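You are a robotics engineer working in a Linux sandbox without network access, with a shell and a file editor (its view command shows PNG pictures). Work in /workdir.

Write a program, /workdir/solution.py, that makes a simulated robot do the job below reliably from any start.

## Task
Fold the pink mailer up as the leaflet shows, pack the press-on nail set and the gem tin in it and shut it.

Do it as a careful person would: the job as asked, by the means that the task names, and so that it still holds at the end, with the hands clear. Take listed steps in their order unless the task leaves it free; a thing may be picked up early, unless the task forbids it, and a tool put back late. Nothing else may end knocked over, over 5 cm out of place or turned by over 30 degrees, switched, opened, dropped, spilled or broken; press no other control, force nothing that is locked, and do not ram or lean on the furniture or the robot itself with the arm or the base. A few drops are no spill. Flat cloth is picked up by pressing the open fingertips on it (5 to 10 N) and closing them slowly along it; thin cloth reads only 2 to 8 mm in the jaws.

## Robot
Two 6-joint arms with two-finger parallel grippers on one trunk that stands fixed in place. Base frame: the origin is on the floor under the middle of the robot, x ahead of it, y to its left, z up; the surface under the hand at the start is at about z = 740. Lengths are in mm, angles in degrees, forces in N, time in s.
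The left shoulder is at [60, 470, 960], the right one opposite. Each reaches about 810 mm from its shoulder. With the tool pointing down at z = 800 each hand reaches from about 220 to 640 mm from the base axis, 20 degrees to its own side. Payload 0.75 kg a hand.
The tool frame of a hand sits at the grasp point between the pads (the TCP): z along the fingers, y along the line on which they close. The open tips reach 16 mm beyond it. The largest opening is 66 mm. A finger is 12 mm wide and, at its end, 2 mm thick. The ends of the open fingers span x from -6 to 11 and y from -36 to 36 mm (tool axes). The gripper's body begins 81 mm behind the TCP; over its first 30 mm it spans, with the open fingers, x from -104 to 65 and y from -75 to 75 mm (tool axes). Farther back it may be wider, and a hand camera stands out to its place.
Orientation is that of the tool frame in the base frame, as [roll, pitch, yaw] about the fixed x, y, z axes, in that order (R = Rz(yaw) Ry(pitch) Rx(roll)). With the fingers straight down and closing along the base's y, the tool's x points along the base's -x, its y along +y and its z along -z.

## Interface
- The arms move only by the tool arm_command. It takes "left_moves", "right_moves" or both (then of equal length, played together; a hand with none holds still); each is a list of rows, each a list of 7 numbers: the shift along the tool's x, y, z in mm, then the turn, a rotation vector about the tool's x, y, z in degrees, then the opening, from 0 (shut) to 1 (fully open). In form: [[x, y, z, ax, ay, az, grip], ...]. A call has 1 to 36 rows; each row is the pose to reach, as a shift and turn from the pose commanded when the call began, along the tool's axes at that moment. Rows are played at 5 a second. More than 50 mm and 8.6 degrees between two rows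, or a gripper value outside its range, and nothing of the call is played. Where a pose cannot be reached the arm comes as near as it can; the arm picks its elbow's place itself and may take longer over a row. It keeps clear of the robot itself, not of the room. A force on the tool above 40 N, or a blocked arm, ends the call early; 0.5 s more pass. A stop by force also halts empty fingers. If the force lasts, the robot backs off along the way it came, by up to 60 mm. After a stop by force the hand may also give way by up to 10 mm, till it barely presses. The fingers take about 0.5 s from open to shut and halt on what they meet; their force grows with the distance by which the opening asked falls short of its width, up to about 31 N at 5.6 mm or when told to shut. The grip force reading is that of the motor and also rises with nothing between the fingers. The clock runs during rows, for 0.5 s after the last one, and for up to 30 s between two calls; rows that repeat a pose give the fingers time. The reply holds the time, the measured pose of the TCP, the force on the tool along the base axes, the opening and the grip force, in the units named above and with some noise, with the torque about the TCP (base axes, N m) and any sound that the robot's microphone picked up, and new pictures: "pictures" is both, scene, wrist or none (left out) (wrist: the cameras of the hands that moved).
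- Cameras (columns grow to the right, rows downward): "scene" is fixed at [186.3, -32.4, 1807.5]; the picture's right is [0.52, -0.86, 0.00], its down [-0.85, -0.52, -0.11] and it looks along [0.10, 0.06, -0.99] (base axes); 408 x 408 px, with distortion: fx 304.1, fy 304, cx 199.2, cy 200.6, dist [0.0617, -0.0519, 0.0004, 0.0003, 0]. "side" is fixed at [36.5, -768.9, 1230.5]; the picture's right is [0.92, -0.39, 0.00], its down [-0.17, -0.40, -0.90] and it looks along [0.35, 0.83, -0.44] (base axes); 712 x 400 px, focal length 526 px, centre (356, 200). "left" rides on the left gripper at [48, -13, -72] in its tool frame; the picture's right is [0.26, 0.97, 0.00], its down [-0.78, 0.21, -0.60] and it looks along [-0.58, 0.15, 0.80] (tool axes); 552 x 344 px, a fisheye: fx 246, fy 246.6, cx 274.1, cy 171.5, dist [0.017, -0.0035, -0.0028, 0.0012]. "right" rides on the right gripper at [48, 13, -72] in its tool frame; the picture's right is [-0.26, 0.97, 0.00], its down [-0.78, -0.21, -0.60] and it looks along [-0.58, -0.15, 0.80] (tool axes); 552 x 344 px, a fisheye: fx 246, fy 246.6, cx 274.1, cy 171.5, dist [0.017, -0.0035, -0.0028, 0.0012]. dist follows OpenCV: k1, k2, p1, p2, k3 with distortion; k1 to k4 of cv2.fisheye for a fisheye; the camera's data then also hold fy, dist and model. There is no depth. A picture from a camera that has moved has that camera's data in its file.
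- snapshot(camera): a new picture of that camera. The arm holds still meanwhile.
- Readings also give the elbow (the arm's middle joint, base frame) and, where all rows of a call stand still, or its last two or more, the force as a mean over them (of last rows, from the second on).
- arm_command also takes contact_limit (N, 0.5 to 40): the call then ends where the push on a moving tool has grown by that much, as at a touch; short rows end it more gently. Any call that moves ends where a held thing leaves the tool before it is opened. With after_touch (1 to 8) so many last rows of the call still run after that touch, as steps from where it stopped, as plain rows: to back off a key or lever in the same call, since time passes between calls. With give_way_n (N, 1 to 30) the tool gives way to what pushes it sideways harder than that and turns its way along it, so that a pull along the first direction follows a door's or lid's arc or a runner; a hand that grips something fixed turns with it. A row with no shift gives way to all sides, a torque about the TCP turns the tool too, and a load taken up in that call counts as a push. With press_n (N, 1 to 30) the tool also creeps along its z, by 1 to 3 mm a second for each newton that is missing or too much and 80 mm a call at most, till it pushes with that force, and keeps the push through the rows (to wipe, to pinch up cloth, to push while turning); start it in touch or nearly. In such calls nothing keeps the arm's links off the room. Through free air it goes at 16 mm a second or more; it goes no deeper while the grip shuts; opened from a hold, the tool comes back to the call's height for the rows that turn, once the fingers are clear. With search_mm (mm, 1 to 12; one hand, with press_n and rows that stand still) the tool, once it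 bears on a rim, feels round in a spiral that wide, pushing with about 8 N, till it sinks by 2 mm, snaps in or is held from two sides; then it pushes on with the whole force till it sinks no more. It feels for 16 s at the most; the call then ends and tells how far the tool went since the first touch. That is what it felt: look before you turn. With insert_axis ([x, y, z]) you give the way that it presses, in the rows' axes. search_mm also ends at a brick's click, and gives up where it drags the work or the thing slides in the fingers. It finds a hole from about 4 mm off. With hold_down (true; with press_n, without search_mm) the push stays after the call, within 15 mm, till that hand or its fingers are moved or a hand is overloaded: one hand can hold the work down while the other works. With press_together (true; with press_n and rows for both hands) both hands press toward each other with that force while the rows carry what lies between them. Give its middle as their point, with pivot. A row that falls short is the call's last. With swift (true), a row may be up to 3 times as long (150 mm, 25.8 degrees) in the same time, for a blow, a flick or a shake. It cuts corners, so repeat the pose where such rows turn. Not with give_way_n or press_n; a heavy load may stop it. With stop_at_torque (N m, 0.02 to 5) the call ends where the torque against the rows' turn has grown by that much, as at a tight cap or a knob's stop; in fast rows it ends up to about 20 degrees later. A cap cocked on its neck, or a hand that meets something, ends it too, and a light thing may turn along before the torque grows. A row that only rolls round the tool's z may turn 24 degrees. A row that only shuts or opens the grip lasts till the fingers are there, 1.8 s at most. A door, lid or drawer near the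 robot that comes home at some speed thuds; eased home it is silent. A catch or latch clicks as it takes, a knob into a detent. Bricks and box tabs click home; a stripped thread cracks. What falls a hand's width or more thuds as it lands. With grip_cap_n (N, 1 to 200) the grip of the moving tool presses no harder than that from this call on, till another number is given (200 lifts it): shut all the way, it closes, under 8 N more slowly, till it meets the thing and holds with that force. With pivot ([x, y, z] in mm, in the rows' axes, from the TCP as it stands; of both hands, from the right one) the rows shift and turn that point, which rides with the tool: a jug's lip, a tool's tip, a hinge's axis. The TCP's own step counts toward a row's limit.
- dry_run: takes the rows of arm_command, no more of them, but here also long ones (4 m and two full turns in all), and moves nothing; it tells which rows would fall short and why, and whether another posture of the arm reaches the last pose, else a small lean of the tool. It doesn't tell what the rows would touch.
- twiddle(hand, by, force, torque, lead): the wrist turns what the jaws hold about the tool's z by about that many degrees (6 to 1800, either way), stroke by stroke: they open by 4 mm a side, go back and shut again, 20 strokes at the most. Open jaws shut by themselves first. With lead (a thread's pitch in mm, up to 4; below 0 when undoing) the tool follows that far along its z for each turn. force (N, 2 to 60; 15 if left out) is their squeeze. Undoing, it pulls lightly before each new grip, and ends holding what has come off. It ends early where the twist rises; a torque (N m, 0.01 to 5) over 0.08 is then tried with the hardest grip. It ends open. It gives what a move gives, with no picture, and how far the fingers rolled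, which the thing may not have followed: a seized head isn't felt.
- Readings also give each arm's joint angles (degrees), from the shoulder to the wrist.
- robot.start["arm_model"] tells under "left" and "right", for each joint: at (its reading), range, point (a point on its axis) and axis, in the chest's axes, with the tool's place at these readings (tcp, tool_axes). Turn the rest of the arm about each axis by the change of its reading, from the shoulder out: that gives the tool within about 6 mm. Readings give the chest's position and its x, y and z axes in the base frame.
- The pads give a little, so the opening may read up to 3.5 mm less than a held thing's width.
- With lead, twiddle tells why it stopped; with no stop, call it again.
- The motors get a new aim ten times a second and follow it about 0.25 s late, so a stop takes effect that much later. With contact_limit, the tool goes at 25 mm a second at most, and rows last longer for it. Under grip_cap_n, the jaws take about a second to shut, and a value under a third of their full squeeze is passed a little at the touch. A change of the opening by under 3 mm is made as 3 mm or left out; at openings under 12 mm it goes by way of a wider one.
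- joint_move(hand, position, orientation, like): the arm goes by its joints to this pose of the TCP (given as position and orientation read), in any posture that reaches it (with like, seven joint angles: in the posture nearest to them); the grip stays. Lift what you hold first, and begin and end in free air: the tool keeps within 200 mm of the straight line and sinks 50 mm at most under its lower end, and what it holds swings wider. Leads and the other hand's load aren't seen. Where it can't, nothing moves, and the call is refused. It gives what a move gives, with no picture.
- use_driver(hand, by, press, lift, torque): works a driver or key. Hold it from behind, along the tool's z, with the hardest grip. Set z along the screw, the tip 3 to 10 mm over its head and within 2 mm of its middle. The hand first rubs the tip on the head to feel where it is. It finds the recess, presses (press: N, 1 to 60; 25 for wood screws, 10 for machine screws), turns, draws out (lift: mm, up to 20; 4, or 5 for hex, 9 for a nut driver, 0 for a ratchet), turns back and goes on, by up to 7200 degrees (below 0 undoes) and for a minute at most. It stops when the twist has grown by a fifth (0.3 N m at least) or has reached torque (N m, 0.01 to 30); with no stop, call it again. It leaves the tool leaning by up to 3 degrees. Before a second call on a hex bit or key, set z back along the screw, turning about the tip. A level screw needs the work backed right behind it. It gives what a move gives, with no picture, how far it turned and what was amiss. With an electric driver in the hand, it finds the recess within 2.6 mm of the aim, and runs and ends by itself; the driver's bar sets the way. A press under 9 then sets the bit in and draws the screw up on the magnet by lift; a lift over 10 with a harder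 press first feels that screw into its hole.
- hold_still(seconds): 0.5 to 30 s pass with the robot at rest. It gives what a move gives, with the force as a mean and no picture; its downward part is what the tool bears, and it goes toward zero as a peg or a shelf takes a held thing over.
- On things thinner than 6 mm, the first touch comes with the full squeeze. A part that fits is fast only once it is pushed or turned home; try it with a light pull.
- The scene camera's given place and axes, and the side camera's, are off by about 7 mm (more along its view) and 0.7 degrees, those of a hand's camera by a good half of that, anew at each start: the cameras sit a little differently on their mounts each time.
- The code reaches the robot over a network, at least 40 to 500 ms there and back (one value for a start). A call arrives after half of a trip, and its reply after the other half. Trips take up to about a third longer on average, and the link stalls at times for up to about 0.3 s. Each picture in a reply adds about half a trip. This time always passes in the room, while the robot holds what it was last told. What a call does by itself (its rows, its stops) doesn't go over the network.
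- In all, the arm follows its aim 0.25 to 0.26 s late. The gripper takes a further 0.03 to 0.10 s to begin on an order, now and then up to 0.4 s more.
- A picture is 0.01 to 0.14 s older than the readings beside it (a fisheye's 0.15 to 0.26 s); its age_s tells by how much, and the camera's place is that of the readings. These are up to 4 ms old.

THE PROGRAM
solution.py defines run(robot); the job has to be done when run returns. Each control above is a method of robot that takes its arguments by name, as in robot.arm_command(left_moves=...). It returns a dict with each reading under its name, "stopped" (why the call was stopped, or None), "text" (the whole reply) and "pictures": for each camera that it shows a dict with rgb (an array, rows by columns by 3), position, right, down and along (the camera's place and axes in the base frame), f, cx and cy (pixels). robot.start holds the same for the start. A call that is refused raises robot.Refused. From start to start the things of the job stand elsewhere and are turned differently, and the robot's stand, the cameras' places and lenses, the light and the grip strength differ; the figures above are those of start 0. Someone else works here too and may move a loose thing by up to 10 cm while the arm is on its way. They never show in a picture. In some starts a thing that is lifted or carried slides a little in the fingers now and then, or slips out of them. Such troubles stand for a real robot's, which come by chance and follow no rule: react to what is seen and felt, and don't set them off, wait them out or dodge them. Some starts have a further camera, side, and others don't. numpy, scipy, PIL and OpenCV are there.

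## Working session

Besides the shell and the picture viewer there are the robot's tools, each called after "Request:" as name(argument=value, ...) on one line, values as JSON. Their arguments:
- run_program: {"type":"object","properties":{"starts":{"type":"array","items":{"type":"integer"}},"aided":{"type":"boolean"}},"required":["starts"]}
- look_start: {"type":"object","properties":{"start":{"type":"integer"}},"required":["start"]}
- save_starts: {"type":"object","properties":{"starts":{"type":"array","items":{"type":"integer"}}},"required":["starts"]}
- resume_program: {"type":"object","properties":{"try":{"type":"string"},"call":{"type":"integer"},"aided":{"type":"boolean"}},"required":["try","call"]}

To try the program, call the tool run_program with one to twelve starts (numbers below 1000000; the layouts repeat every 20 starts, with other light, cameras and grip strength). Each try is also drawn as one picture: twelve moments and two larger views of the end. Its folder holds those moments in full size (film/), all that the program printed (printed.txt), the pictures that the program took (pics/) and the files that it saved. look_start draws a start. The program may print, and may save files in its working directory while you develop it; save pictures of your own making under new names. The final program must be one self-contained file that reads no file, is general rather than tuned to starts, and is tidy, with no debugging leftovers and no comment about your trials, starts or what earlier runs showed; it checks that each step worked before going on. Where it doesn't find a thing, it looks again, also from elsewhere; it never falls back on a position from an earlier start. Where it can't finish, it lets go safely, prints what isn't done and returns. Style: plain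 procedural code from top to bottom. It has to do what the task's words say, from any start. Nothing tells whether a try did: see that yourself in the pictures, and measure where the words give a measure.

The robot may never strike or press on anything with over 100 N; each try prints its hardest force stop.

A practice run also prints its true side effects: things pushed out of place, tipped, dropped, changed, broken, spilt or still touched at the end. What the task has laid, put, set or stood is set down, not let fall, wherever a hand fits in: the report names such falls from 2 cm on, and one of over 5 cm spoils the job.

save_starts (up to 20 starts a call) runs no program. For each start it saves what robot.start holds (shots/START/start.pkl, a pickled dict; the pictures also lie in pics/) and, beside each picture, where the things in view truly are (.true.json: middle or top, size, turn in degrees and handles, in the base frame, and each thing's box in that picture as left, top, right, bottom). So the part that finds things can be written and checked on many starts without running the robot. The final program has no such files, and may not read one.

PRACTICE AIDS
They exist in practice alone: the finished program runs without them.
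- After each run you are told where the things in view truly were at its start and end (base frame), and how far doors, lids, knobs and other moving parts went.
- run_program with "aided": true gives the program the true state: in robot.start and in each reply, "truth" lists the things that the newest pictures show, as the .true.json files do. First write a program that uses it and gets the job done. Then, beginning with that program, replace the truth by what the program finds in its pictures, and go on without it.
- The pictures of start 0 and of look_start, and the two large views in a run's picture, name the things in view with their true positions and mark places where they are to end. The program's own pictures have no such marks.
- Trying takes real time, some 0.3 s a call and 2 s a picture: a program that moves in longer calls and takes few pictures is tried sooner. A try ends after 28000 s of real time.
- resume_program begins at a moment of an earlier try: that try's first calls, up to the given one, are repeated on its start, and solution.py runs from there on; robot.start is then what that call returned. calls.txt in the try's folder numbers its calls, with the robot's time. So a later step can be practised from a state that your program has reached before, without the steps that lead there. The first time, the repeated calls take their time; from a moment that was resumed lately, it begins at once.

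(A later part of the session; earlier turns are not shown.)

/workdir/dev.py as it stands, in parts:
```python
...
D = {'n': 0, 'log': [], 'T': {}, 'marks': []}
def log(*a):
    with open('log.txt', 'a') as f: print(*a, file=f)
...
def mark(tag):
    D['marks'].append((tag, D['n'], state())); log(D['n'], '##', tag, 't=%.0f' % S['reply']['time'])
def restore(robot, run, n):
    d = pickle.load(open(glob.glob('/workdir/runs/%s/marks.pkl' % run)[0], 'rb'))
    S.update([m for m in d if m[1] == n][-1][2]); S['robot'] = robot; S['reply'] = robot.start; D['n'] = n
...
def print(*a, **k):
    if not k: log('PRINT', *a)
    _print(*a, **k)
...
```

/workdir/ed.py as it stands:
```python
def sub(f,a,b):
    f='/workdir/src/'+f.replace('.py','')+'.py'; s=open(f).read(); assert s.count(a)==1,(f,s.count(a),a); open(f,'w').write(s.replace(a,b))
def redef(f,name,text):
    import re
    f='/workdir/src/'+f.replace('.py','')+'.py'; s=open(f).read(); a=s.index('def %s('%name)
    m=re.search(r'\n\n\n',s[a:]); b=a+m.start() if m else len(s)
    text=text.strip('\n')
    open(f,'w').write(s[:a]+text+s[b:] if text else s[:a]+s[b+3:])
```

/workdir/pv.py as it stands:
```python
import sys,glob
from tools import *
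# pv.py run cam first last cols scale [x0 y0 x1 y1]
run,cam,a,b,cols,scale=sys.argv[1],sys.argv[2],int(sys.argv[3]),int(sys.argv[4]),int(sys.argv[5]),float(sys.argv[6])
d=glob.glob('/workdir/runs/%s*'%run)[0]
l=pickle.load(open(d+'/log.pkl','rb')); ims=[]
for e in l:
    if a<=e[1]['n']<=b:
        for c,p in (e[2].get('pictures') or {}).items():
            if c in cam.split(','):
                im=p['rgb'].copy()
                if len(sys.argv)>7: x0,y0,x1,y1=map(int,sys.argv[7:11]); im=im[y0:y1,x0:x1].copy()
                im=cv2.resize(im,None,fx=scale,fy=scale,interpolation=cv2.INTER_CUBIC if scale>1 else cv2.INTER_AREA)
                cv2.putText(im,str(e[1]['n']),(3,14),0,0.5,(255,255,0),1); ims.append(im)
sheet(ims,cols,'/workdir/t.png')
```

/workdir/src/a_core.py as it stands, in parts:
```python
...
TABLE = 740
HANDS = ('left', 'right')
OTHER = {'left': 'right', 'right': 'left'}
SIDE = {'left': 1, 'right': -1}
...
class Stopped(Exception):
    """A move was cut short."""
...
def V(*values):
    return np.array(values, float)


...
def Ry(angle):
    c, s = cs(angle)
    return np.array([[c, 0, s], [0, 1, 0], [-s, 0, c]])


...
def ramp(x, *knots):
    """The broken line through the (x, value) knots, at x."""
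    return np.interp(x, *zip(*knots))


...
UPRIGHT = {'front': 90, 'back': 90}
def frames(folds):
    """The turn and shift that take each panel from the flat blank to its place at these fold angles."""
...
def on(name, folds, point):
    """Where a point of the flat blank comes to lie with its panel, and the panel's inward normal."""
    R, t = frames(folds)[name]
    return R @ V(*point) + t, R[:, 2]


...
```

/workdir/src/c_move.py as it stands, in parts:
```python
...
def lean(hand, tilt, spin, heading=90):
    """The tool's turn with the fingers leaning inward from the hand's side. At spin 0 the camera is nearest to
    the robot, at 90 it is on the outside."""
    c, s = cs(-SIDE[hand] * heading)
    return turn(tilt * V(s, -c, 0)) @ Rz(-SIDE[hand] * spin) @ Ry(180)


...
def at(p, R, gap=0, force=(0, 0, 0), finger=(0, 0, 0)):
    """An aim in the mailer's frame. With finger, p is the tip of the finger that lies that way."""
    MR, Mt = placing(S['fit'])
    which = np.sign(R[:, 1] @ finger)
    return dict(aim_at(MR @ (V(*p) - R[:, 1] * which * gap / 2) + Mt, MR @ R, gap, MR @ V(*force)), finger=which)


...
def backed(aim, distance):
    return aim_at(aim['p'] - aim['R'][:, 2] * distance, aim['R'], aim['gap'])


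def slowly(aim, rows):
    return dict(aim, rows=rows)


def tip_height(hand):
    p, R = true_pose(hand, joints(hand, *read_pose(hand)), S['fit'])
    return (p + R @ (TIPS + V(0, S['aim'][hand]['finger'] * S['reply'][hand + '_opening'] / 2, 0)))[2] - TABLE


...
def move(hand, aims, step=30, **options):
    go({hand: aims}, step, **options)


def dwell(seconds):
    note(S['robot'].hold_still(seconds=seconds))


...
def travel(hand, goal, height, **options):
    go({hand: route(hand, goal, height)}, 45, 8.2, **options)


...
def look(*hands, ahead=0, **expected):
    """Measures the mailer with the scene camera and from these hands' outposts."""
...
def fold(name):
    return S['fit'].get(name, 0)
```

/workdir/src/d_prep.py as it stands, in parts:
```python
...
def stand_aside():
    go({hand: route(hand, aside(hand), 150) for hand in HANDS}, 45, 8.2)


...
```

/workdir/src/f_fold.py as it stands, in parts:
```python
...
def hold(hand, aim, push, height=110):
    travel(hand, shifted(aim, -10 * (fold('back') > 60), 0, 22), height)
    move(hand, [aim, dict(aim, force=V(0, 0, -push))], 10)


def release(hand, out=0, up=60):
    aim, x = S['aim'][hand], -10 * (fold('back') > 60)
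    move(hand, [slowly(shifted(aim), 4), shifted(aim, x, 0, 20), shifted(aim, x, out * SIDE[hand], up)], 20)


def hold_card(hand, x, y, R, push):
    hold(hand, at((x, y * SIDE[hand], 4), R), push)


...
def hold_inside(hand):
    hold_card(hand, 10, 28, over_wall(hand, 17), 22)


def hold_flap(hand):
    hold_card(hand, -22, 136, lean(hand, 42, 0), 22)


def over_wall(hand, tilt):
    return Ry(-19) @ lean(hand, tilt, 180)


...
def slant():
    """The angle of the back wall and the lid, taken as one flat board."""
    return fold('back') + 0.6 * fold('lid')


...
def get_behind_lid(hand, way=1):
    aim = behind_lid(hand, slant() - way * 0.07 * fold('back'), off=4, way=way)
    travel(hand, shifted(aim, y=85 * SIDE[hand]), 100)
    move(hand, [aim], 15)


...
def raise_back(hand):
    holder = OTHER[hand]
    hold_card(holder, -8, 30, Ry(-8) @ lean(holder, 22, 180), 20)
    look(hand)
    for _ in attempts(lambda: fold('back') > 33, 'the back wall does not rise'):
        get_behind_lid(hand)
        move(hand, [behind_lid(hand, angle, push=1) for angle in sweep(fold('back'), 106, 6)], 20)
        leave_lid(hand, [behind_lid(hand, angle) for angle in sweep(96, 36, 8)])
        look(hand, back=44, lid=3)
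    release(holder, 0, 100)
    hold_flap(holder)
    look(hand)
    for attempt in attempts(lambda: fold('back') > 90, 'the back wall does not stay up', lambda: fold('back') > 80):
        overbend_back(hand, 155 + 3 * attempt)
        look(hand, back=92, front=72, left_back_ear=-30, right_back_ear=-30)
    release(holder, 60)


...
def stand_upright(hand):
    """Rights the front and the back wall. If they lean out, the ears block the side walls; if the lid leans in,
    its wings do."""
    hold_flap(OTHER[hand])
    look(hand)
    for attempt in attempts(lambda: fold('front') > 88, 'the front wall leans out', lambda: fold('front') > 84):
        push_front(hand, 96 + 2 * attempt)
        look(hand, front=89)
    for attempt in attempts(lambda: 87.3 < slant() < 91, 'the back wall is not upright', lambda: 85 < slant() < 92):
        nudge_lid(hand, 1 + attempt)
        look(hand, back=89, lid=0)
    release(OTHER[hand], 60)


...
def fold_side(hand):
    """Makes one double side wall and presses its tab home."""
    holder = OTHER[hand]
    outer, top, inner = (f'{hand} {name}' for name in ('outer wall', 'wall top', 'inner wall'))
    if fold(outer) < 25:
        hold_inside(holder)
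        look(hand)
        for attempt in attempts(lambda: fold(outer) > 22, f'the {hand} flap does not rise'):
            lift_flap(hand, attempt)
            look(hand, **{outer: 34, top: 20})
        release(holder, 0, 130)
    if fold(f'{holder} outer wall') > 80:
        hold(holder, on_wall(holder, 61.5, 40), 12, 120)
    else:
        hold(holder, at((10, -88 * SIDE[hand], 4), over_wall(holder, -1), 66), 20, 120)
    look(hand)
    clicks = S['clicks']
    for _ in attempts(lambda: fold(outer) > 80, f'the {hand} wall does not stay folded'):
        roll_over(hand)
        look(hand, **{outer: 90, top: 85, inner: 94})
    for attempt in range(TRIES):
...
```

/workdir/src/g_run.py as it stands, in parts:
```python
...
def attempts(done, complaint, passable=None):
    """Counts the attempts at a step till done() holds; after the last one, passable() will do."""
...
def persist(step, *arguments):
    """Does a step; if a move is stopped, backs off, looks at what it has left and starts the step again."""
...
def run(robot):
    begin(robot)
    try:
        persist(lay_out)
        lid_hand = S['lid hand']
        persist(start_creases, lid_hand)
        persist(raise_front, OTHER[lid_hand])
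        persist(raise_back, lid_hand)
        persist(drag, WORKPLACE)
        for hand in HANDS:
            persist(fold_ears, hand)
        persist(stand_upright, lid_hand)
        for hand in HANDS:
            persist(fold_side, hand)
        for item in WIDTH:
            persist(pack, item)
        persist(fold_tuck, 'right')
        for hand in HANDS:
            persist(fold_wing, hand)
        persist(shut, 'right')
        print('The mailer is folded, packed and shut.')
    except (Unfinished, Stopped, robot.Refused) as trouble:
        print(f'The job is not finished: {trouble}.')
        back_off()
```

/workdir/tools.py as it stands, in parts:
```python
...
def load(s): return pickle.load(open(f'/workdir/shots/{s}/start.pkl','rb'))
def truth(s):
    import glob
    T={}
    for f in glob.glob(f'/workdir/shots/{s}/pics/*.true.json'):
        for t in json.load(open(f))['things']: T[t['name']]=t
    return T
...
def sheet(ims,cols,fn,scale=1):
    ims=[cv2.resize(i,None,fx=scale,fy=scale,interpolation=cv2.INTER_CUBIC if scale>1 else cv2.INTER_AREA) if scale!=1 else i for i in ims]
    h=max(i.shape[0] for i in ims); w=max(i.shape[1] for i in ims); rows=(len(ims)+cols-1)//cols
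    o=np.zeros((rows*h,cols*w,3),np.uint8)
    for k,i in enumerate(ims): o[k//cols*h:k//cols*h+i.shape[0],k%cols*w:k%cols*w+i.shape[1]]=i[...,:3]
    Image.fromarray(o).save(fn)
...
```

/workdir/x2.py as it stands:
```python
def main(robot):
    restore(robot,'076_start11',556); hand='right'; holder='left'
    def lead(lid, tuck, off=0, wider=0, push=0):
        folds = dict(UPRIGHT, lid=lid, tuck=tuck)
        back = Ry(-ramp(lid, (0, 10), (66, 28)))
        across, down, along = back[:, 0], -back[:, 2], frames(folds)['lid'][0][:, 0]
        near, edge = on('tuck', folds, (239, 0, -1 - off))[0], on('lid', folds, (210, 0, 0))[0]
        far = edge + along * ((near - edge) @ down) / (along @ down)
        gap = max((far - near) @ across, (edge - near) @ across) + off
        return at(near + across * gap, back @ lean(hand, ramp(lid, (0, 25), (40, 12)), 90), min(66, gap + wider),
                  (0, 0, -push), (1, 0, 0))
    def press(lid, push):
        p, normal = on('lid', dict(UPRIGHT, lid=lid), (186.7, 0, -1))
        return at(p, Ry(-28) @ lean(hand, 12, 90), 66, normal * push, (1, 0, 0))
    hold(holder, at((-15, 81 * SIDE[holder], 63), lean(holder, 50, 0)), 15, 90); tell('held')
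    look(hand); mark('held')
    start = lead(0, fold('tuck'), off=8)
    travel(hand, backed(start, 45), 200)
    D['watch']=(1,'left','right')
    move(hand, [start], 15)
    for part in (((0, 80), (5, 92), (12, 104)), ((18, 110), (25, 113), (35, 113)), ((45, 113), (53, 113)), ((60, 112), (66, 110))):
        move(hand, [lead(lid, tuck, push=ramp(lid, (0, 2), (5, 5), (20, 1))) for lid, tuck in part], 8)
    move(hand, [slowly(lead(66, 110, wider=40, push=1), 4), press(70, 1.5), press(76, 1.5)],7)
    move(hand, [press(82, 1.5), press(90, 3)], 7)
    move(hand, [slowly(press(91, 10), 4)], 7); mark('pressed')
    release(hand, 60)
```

View /workdir/t.png

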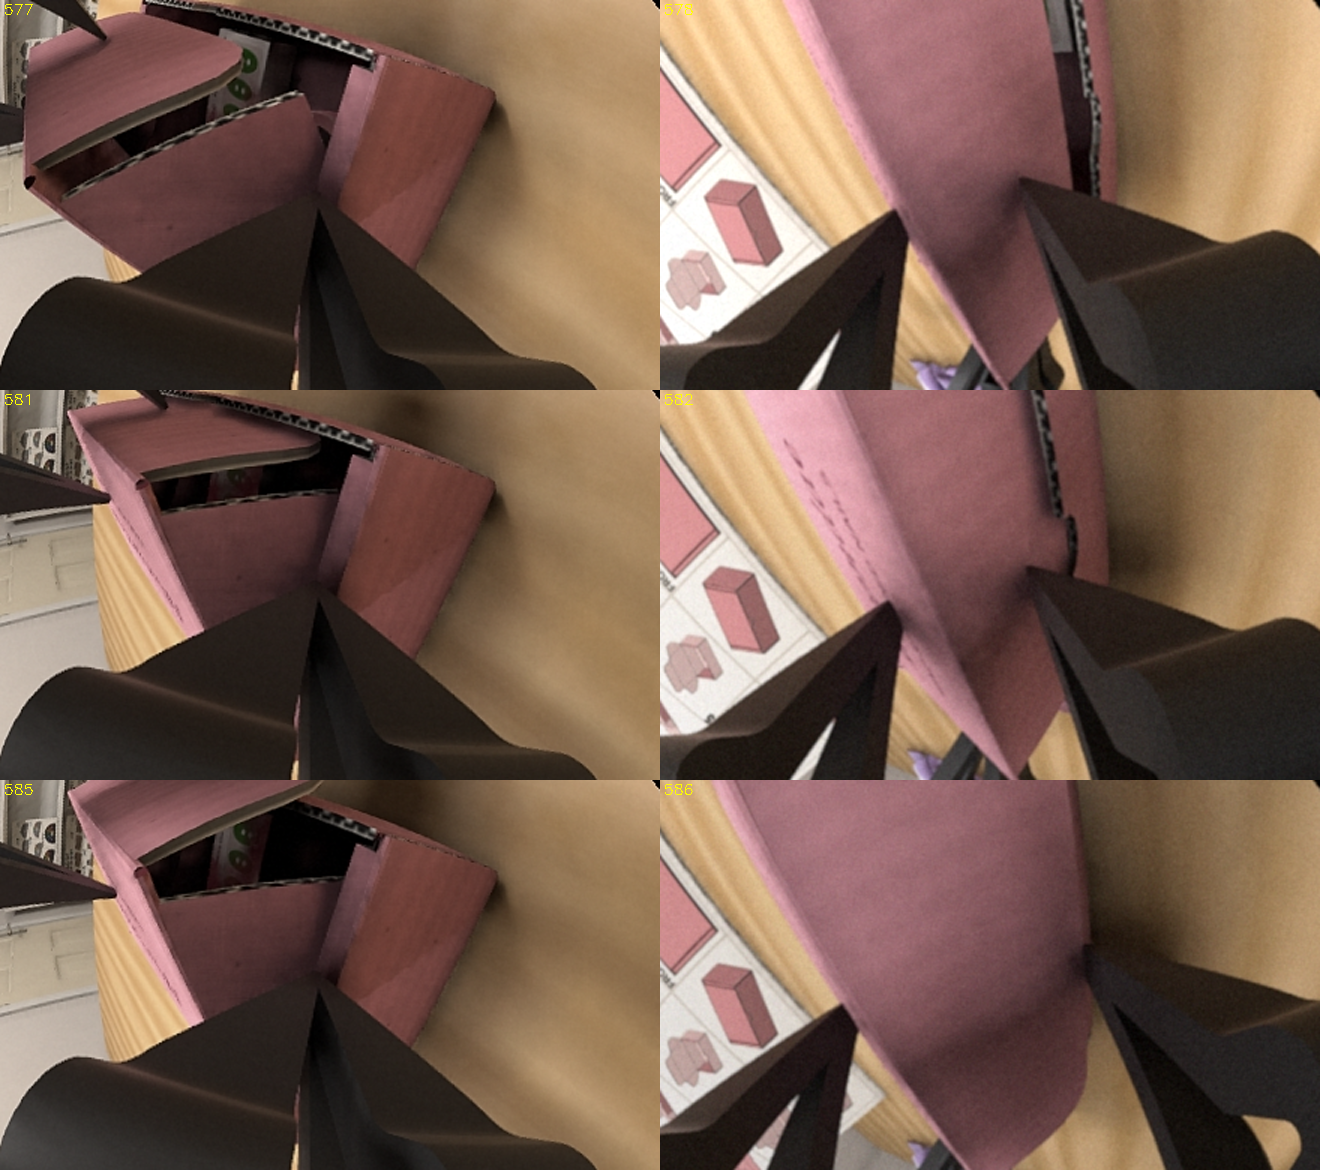

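```bash
cd /workdir && python3 - <<'EOF'
s=open('x2.py').read()
a=s.index("    hold(holder"); 
s=s[:a].replace("restore(robot,'076_start11',556)","restore(robot,'077_start11',561)")+'''    start = lead(0, fold('tuck'), off=8)
    travel(hand, backed(start, 45), 200)
    move(hand, [start], 15)
    D['watch']=(1,'left','right')
    move(hand, [lead(lid, tuck, push=ramp(lid, (0, 2), (5, 5), (20, 1), (60, 1), (70, 3))) for lid, tuck in
                ((0, 80), (5, 92), (12, 104), (18, 110), (25, 113), (35, 113), (45, 113), (53, 113), (60, 112), (66, 110), (70, 107))], 8)
    move(hand, [slowly(lead(72, 105, wider=12, push=4), 3), slowly(lead(76, 102, wider=30, push=3), 4)],7)
    move(hand, [press(80, 2), press(85,2)], 7)
    move(hand, [press(90, 3)], 7)
    move(hand, [slowly(press(91, 10), 4)], 7); mark('pressed')
    release(hand, 60)
'''
open('x2.py','w').write(s)
EOF
./mk x2.py; cat > lg2 <<'EOF'
./lg "$@" | sed 's/ [lr][fb]e=[0-9]* / /g; s/ [lr][fb]e=[0-9]* / /g; s/ [lr][oi]w=[0-9]* / /g;s/ [lr]wt=[0-9]* / /g; s/ [lr][oi]w=[0-9]* / /g' | cut -c1-190
EOF
chmod +x lg2
```

```text
(no output)
```

Request:
resume_program(try="077_start11", call=561, aided=true)

```text
start 11: the program ran to its end; ended at 1393 s after 26 calls; force stops 0; side effects: order box left roll is still touched; picture: runs/078_start11/film.png
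truly, at the start (base frame, mm): pink mailer middle [355.0, -54.0, 741.0], turned -56.0 degrees; press-on nail set middle [300.0, -265.0, 748.0], turned 140.0 degrees; pink mailer inside top [358.0, -52.0, 743.0], turned -56.0 degrees; gem tin middle [278.0, 295.0, 748.0], turned -71.0 degrees; pink mailer left back ear middle [361.0, 79.0, 741.0], turned to 0.0 degrees (shut 90.0, open 0.0); pink mailer left inner wall middle [252.0, 97.0, 741.0], turned to -0.0 degrees (shut 90.0, open 0.0); pink mailer left wall top middle [270.0, 70.0, 741.0], turned to -0.0 degrees (shut 90.0, open 0.0); pink mailer left outer wall middle [289.0, 43.0, 741.0], turned to -0.0 degrees (shut 90.0, open 0.0); pink mailer left lid wing middle [433.0, 117.0, 741.0], turned to 0.0 degrees (shut 90.0, open 0.0); pink mailer right front ear middle [349.0, -188.0, 741.0], turned to -0.0 degrees (shut 90.0, open 0.0); pink mailer right outer wall middle [421.0, -152.0, 741.0], turned to -0.0 degrees (shut 90.0, open 0.0); pink mailer right wall top middle [440.0, -179.0, 741.0], turned to -0.0 degrees (shut 90.0, open 0.0); pink mailer right inner wall middle [458.0, -206.0, 741.0], turned to -0.0 degrees (shut 90.0, open 0.0); pink mailer back wall middle [422.0, -9.0, 741.0], turned to -0.0 degrees (shut 90.0, open 0.0); pink mailer left front ear middle [229.0, -10.0, 741.0], turned to -0.0 degrees (shut 90.0, open 0.0); pink mailer front wall middle [288.0, -100.0, 741.0], turned to 0.0 degrees (shut 90.0, open 0.0)
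truly, at the end (base frame, mm): pink mailer middle [415.0, -7.0, 741.0], turned -93.0 degrees; gem tin middle [420.0, 31.0, 752.0], turned -148.0 degrees; pink mailer left wall top middle [420.0, 78.0, 800.0], turned to 94.4 degrees (shut 90.0, open 0.0); pink mailer left lid wing middle [420.0, 70.0, 777.0], turned to 91.1 degrees (shut 90.0, open 0.0); pink mailer left outer wall middle [420.0, 82.0, 771.0], turned to 90.1 degrees (shut 90.0, open 0.0); pink mailer left inner wall middle [420.0, 74.0, 771.0], turned to 84.9 degrees (shut 90.0, open 0.0); pink mailer right wall top middle [410.0, -92.0, 800.0], turned to 94.2 degrees (shut 90.0, open 0.0); pink mailer lid middle [415.0, -7.0, 799.0], turned to 90.9 degrees (shut 90.0, open 0.0); pink mailer right front ear middle [380.0, -90.0, 770.0], turned to 89.7 degrees (shut 90.0, open 0.0); pink mailer front wall middle [363.0, -3.0, 771.0], turned to 89.2 degrees (shut 90.0, open 0.0); pink mailer tuck flap middle [366.0, -4.0, 771.0], turned to 88.7 degrees (shut 90.0, open 0.0); pink mailer right lid wing middle [411.0, -83.0, 777.0], turned to 91.7 degrees (shut 90.0, open 0.0); pink mailer right inner wall middle [410.0, -88.0, 771.0], turned to 85.1 degrees (shut 90.0, open 0.0); pink mailer right outer wall middle [409.0, -95.0, 771.0], turned to 89.6 degrees (shut 90.0, open 0.0); pink mailer back wall middle [466.0, -10.0, 771.0], turned to 91.2 degrees (shut 90.0, open 0.0); mailer leaflet middle [782.0, 83.0, 873.0], turned -80.0 degrees
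truly, parts that move: pink mailer left back ear turns from 90 (shut) to 0 (open) degrees: 0 at the start, 0 to 0 on the way, 0 at the end; pink mailer left inner wall turns from 90 (shut) to 0 (open) degrees: -0 at the start, -0 to 85.1 on the way, 84.9 at the end; pink mailer left wall top turns from 90 (shut) to 0 (open) degrees: -0 at the start, -0 to 94.4 on the way, 94.4 at the end; pink mailer left outer wall turns from 90 (shut) to 0 (open) degrees: -0 at the start, -0 to 90.1 on the way, 90.1 at the end; pink mailer left lid wing turns from 90 (shut) to 0 (open) degrees: 0 at the start, 0 to 91.1 on the way, 91.1 at the end; pink mailer right front ear turns from 90 (shut) to 0 (open) degrees: -0 at the start, -0 to 89.9 on the way, 89.7 at the end; pink mailer right outer wall turns from 90 (shut) to 0 (open) degrees: -0 at the start, -0 to 89.6 on the way, 89.6 at the end; pink mailer right wall top turns from 90 (shut) to 0 (open) degrees: -0 at the start, -0 to 94.2 on the way, 94.2 at the end
```

```bash
cd /workdir && ./lg2 078; python3 pv.py 078 left,right 562 600 6 0.58
```

```text
== 078_start11
567 w R(-30 0 72) e(-2 0 -3) F(-0 1 6) | f=90 b=91 l=70 t=104 lwi=91 rwi=92 | (415 -7 741) -3.0
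571 w R(-35 -3 58) e(2 -3 -4) F(2 2 5) | f=90 b=91 l=76 t=101 lwi=91 rwi=92 | (415 -7 741) -3.0
575 w R(-48 -5 52) e(5 -5 -2) F(3 3 5) | f=90 b=91 l=83 t=96 lwi=91 rwi=92 | (415 -7 741) -3.0
579 w R(-49 -5 45) e(5 -5 -2) F(2 2 5) | f=89 b=91 l=88 t=92 lwi=91 rwi=92 | (415 -7 741) -3.0
583 w R(-51 -6 41) e(3 -6 -5) F(-0 -6 11) | f=89 b=91 l=91 t=88 lwi=91 rwi=92 | (415 -7 741) -3.0
583 ## pressed t=1390
587 w R(-62 -61 103) e(2 -1 -3) F(3 10 -4) | f=89 b=91 l=91 t=89 lwi=91 rwi=92 | (415 -7 741) -3.0
```

View /workdir/t.png

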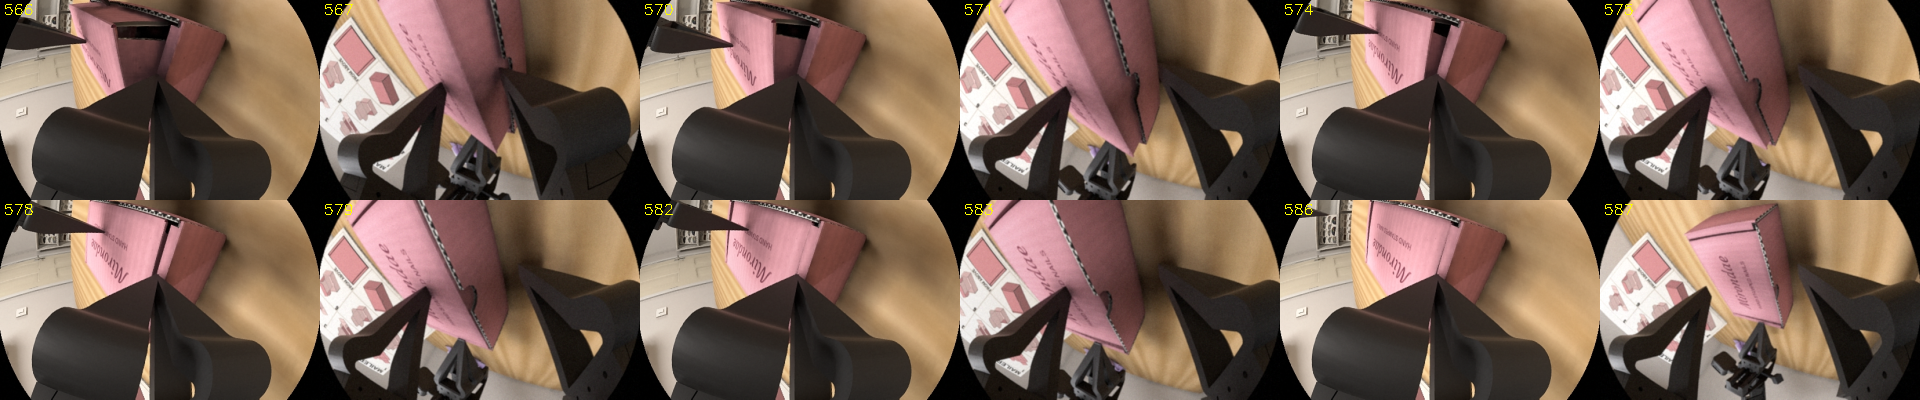

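```bash
cd /workdir && cat > /tmp/p.py <<'EOF'
import sys; sys.path.insert(0,'/workdir')
from ed import *
redef('f_fold','close_lid','') if 'def close_lid' in open('/workdir/src/f_fold.py').read() else None
redef('f_fold','shut','''
def close_lid(hand):
    """Takes the lid's front edge between the fingertips, leads the tuck flap in and presses the lid down."""
    def lead(lid, tuck, push=0, off=0, wider=0):
        folds = dict(UPRIGHT, lid=lid, tuck=tuck)
        back = Ry(-ramp(lid, (0, 10), (66, 28)))
        across, down, along = back[:, 0], -back[:, 2], frames(folds)['lid'][0][:, 0]
        near, edge = on('tuck', folds, (239, 0, -1 - off))[0], on('lid', folds, (210, 0, 0))[0]
        far = edge + along * ((near - edge) @ down) / (along @ down)
        gap = max((far - near) @ across, (edge - near) @ across) + off
        return at(near + across * gap, back @ lean(hand, ramp(lid, (0, 25), (40, 12)), 90), min(66, gap + wider),
                  (0, 0, -push), (1, 0, 0))

    def press(lid, push):
        p, normal = on('lid', dict(UPRIGHT, lid=lid), (186.7, 0, -1))
        return at(p, Ry(-28) @ lean(hand, 12, 90), 66, normal * push, (1, 0, 0))

    first = np.clip(fold('lid'), 0, 78)
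    start = lead(first, fold('tuck'), off=8) if first < 65 else backed(press(first, 0), 10)
    travel(hand, backed(start, 45), 200 - first)
    move(hand, [start], 15)
    if first < 65:
        squeeze = ((0, 80, 2), (0.2, 92, 5), (0.5, 104, 3), (0.7, 110, 2), (1, 113, 1))
        move(hand, [lead(first + share * max(0, 25 - first / 2), tuck, push) for share, tuck, push in squeeze]
             + [lead(lid, 113, 1) for lid in (35, 45, 53, 60) if lid > 25 + first / 2]
             + [lead(66, 110, 2), lead(70, 107, 3), slowly(lead(72, 105, 4, wider=12), 3),
                slowly(lead(76, 102, 3, wider=30), 4)], 8)
    move(hand, [press(80, 2), press(85, 2), press(90, 3), slowly(press(91, 10), 4)], 7)
    dwell(3)
    release(hand, 60)


def shut(hand):
    holder = OTHER[hand]
    hold(holder, at((-15, 81.5 * SIDE[holder], 62), lean(holder, 50, 0)), 15, 90)
    look(hand)
    for _ in attempts(lambda: fold('lid') > 85, 'the lid does not stay shut'):
        close_lid(hand)
        look(hand, lid=90, tuck=89, left_wing=91, right_wing=91)
    release(holder, 60)
    look(*HANDS)
    if fold('lid') < 85:
        raise Stopped('the lid sprang open')
''')
sub('f_fold',"""    move(hand, [aim, dict(aim, force=V(0, 0, -push))], 10)
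""","""    move(hand, [aim, dict(aim, force=V(0, 0, -push))], 10)
    if abs(TABLE + tip_height(hand) - aim['p'][2]) > 10:
        raise Stopped('the holding hand missed its place')
""")
sub('f_fold',"""    hold_card(holder, -8, 30, Ry(-8) @ lean(holder, 22, 180), 20)
    look(hand)
    for _ in attempts(lambda: fold('back') > 33, 'the back wall does not rise'):
        get_behind_lid(hand)
""","""    for _ in attempts(lambda: fold('back') > 33, 'the back wall does not rise'):
        hold_card(holder, -8, 30, Ry(-8) @ lean(holder, 22, 180), 20)
        look(hand)
        get_behind_lid(hand)
""")
sub('f_fold',"""        look(hand, back=44, lid=3)
    release(holder, 0, 100)
""","""        look(hand, back=44, lid=3)
        release(holder, 0, 100)
""")
sub('f_fold',"""    hold_flap(OTHER[hand])
    look(hand)
    for attempt in attempts(lambda: fold('front') > 88,""","""    if fold('front') > 88 and 87.3 < slant() < 91:
        return
    hold_flap(OTHER[hand])
    look(hand)
    for attempt in attempts(lambda: fold('front') > 88,""")
sub('f_fold',"""    if fold(outer) < 25:
""","""    second = fold(f'{holder} outer wall') > 80
    if not second and fold(outer) < 80:
        stand_upright(hand)
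    if fold(outer) < 22:
""")
sub('f_fold',"""    if fold(f'{holder} outer wall') > 80:
        hold(""","""    if second:
        hold(""")
sub('g_run',"        persist(stand_upright, lid_hand)\n","")
sub('g_run',"""        persist(shut, 'right')
""","""        persist(shut, 'right')
        stand_aside()
""")
EOF
python3 /tmp/p.py; ./mk; cat fk.py | head -40; python3 - <<'EOF'
from PIL import Image
import pickle
l=pickle.load(open('/workdir/runs/076_start11/log.pkl','rb'))
import cv2,numpy as np
best=None
for e in l:
    p=(e[2].get('pictures') or {}).get('scene')
    if p is not None: best=p['rgb']
im=best[10:190,230:408]
Image.fromarray(cv2.resize(im,None,fx=4.5,fy=4.5,interpolation=cv2.INTER_CUBIC)).save('/workdir/t.png')
EOF
```

```text
from fake import *
import fake
fake.see=lambda *a:None; fake.dwell=lambda s:None
import sys
def bear(hand,push,top):
    fake.against(hand,[push(a) for a in range(149,159,3)],6,0.5); return 158
fake.bear_down=bear
real=fake.attempts
def att(done,c,passable=None):
    yield 0
fake.attempts=att
fake.drag=lambda p: fake.S['fit'].update(zip(('x','y','yaw'),p))
fake.drag.__name__='drag'
for pose,lh in (((385,0,0),'right'),((375,-30,-8),'right')):
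    rec=record(pose,lh); print(pose); W=limits(rec,10); showlim(W)
    if pose[1]==0: print('clear'); showlim(clearance(rec,4))
```

View /workdir/t.png

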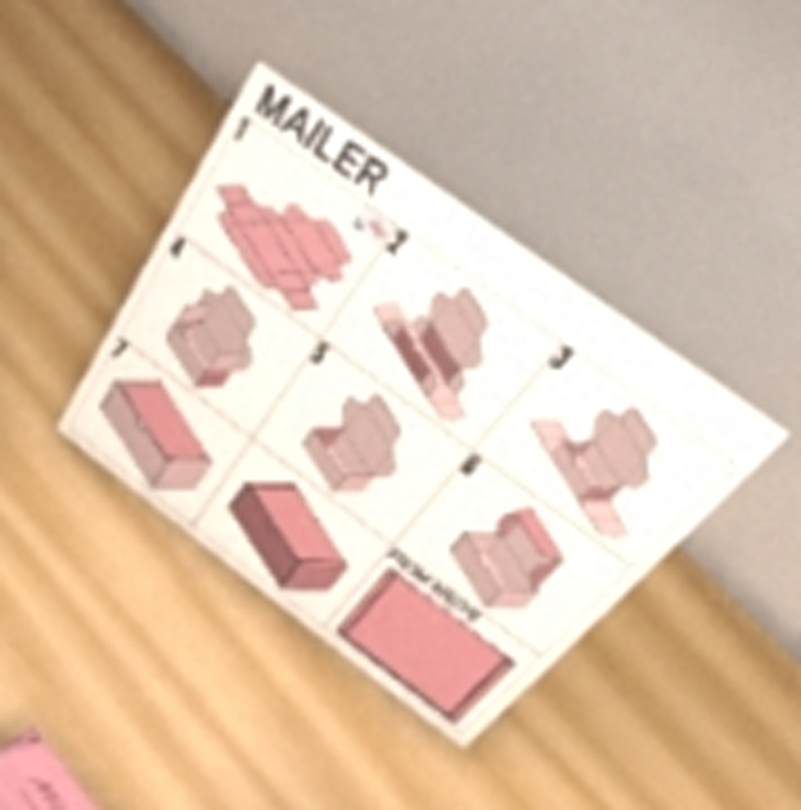

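```bash
cd /workdir && python3 - <<'EOF'
import glob,json,cv2,numpy as np
from PIL import Image
c=[]
for f in glob.glob('shots/*/pics/*.true.json'):
    d=json.load(open(f)); 
    items=d if isinstance(d,list) else d.get('things') or d.get('truth') or list(d.values())[0]
    for t in items:
        if 'leaflet' in t['name']:
            b=[v for k,v in t.items() if 'box' in k][0]
            c.append(((b[2]-b[0])*(b[3]-b[1]),f,b))
c.sort(reverse=True); print(c[:8])
ims=[]
for a,f,b in c[:4]:
    im=np.array(Image.open(f.replace('.true.json','.png')).convert('RGB'))[max(0,int(b[1])):int(b[3]),max(0,int(b[0])):int(b[2])]
    s=min(900/im.shape[1],600/im.shape[0]); im=cv2.resize(im,None,fx=s,fy=s,interpolation=cv2.INTER_CUBIC)
    o=np.zeros((600,900,3),np.uint8); o[:im.shape[0],:im.shape[1]]=im; ims.append(o)
Image.fromarray(np.vstack([np.hstack(ims[:2]),np.hstack(ims[2:4])])).save('t.png')
EOF
```

```text
[]Traceback (most recent call last):
  File "<stdin>", line 17, in <module>
    return _nx.concatenate(arrs, 1, dtype=dtype, casting=casting)
           ~~~~~~~~~~~~~~~^^^^^^^^^^^^^^^^^^^^^^^^^^^^^^^^^^^^^^^
ValueError: need at least one array to concatenate
```

View /workdir/t.png

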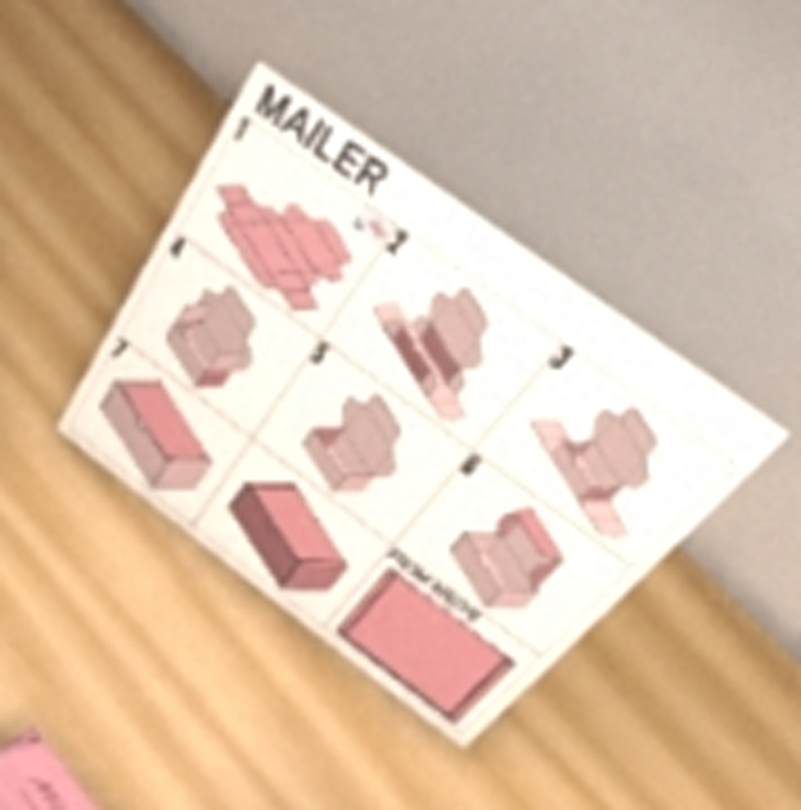

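```bash
cd /workdir && ls pics | head; ls shots/0 shots/0/* | head -20; ls runs | head -8; ls runs/001*/pics | head -20
```

```text
shots/0/start.pkl

shots/0:
pics
start.pkl

shots/0/pics:
000_left.json
000_left.png
000_left.true.json
000_right.json
000_right.png
000_right.true.json
000_scene.json
000_scene.png
000_scene.true.json
000_side.json
000_side.png
000_side.true.json
002_start0
003_start18
004_start18
005_start18
006_start18
007_start18
008_start18
009_start18ls: cannot access 'runs/001*/pics': No such file or directory
```

```bash
cd /workdir && head -c 600 shots/0/pics/000_side.true.json; echo; grep -l leaflet shots/*/pics/*.true.json | wc -l; ls runs/002_start0/pics | head -30; python3 - <<'EOF'
import glob,cv2,numpy as np
from tools import *
ims=[cv2.cvtColor(cv2.imread(f),cv2.COLOR_BGR2RGB) for f in sorted(glob.glob('shots/*/pics/000_side.png'))]
print(len(ims)); sheet([cv2.resize(i,None,fx=.55,fy=.55) for i in ims],4,'t.png')
EOF
```

```text
{"time_s": 0.0, "things": [{"name": "pink mailer", "centre": [415.0, 143.0, 741.0], "size": [176.0, 103.0, 3.0], "yaw": -91.0, "tilt": 0, "foot_top_z": [740.0, 743.0], "box": [316, 184, 393, 228]}, {"name": "press-on nail set", "centre": [307.0, -295.0, 748.0], "size": [88.0, 54.0, 17.0], "yaw": -49.0, "tilt": 0, "foot_top_z": [740.0, 757.0], "box": [366, 322, 443, 376]}, {"name": "pink mailer inside", "top": [419.0, 143.0, 743.0], "size": [132.0, 76.0], "yaw": -91.0}, {"name": "gem tin", "centre": [323.0, 345.0, 748.0], "size": [48.0, 48.0, 17.0], "yaw": -101.0, "tilt": 0, "foot_top_z": [740.
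0
000_left.json
000_left.png
000_right.json
000_right.png
000_scene.json
000_scene.png
000_side.json
000_side.png
001_left.json
001_left.png
001_right.json
001_right.png
001_scene.json
001_scene.png
003_side.json
003_side.png
004_left.json
004_left.png
004_right.json
004_right.png
005_right.json
005_right.png
007_right.json
007_right.png
008_right.json
008_right.png
010_right.json
010_right.png
012_side.json
012_side.png
20
```

View /workdir/t.png

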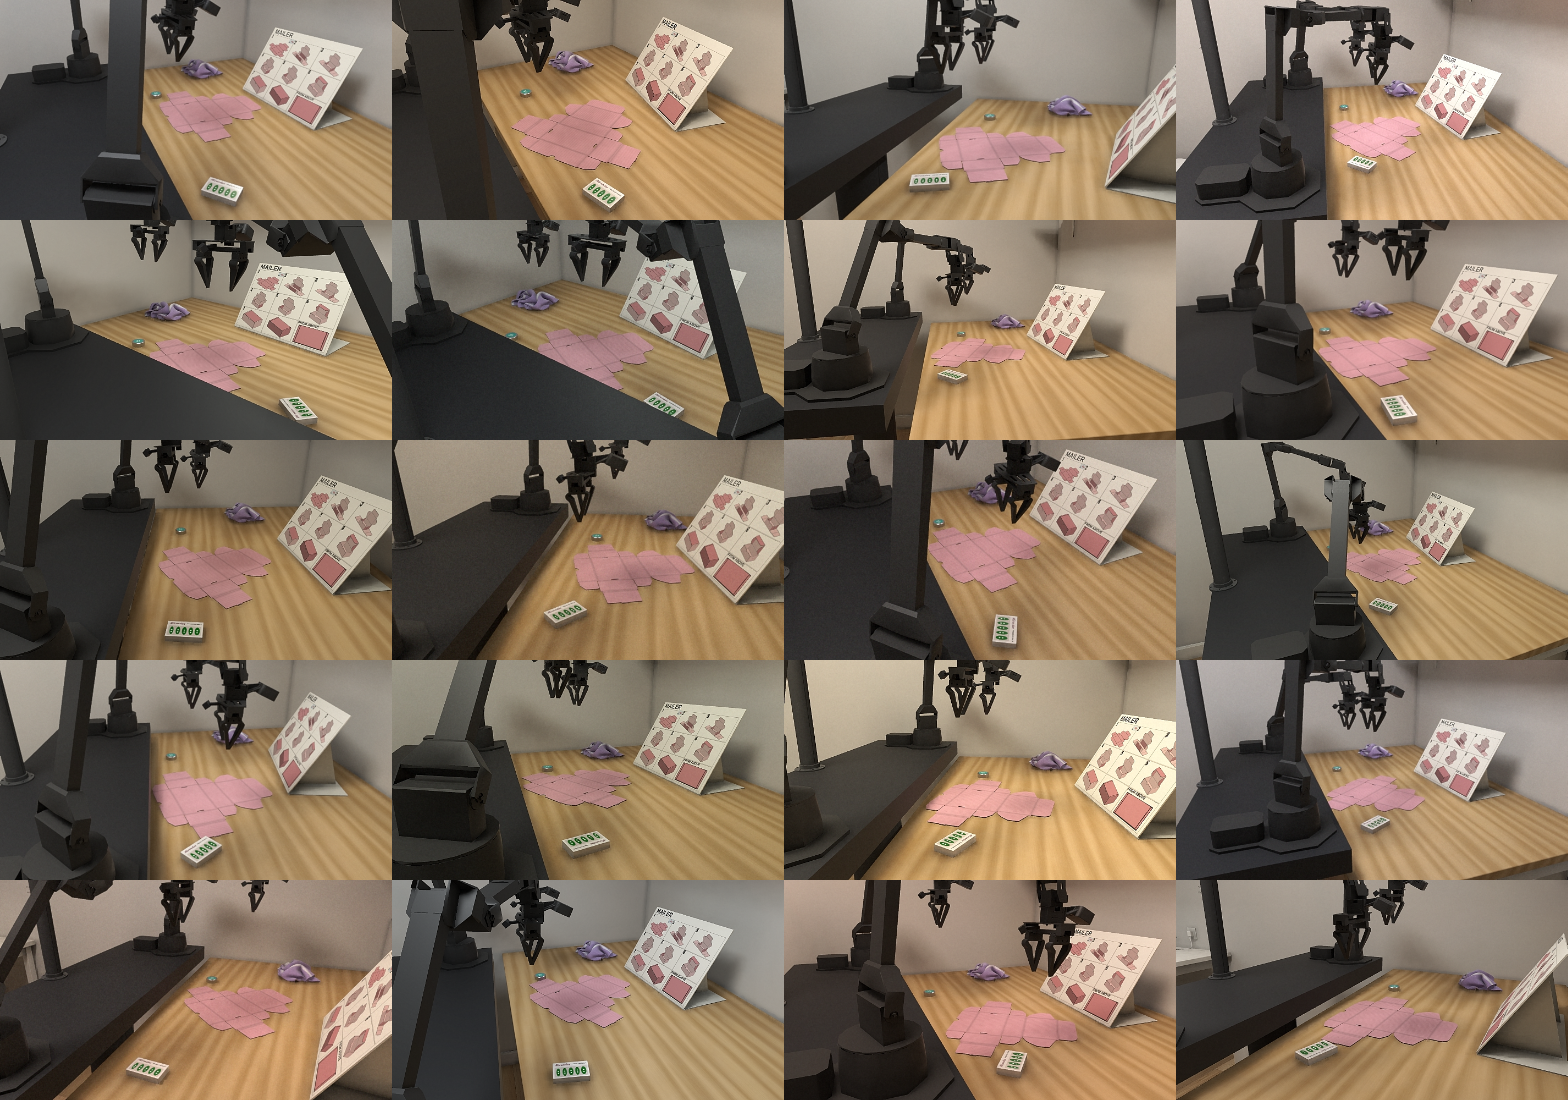

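```bash
cd /workdir && python3 - <<'EOF'
import glob,cv2,numpy as np
from tools import *
fs=sorted(glob.glob('runs/002_start0/pics/*_right.png')+glob.glob('runs/002_start0/pics/*_left.png'))
sc=[]
for f in fs:
    im=cv2.cvtColor(cv2.imread(f),cv2.COLOR_BGR2RGB); sc.append(((im.min(2)>190).mean(),f,im))
sc.sort(key=lambda t:-t[0]); print([(round(a,2),f[-13:]) for a,f,_ in sc[:4]])
sheet([cv2.resize(i,None,fx=1.7,fy=1.7,interpolation=cv2.INTER_CUBIC) for _,_,i in sc[:2]],2,'t.png')
EOF
```

```text
[(np.float64(0.05), '004_right.png'), (np.float64(0.04), '000_right.png'), (np.float64(0.04), '005_right.png'), (np.float64(0.03), '001_right.png')]
```

View /workdir/t.png

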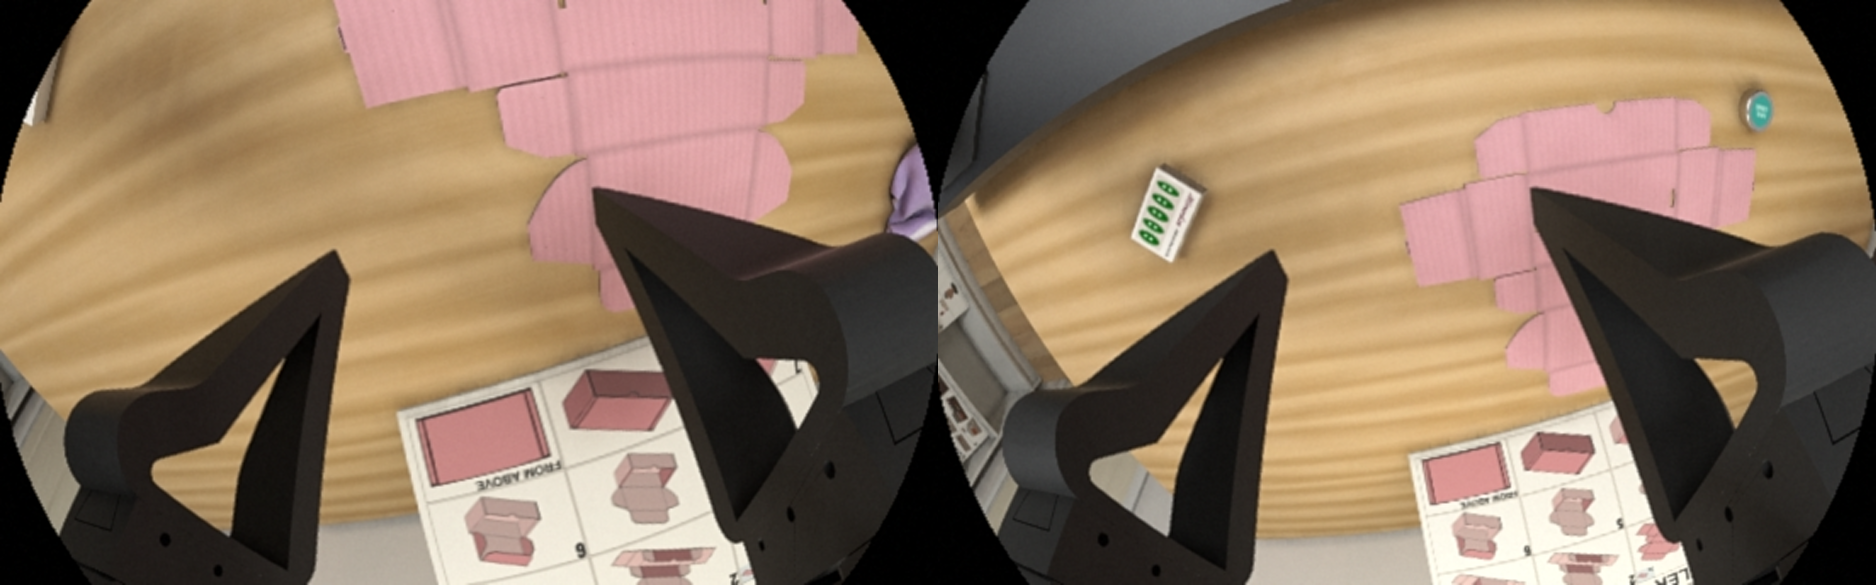

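```bash
cd /workdir && ./mk && python3 -c "
import ast;ast.parse(open('solution.py').read())" && timeout 500 python3 fk.py 2>&1 | tail -30
```

```text
(385, 0, 0)
   start_creases r r q2 -37 get_behind_lid
   start_creases r r reach -6 get_behind_lid
   raise_back r r q2 -31 get_behind_lid
   raise_back r r reach -4 get_behind_lid
clear
   fold_ears l l table 9 fold_ears
   fold_ears r r table 13 fold_ears
   fold_side l r fin/front 2 hold_inside.hold_card.hold.travel
   fold_side l hands 12 roll_over
   fold_side r l fin/front 2 hold_inside.hold_card.hold.travel
   fold_wing r l fin/left wing 0 hold.travel
(375, -30, -8)
   raise_front l l stand 7 push_front.travel
```

```bash
cd /workdir && python3 - <<'EOF'
from ed import *
sub('f_fold',"hold_card(hand, 10, 28, over_wall(hand, 17), 22)","hold_card(hand, 10, 28, Ry(-16) @ lean(hand, 17, 180), 22)")
EOF
./mk
```

```text
(no output)
```

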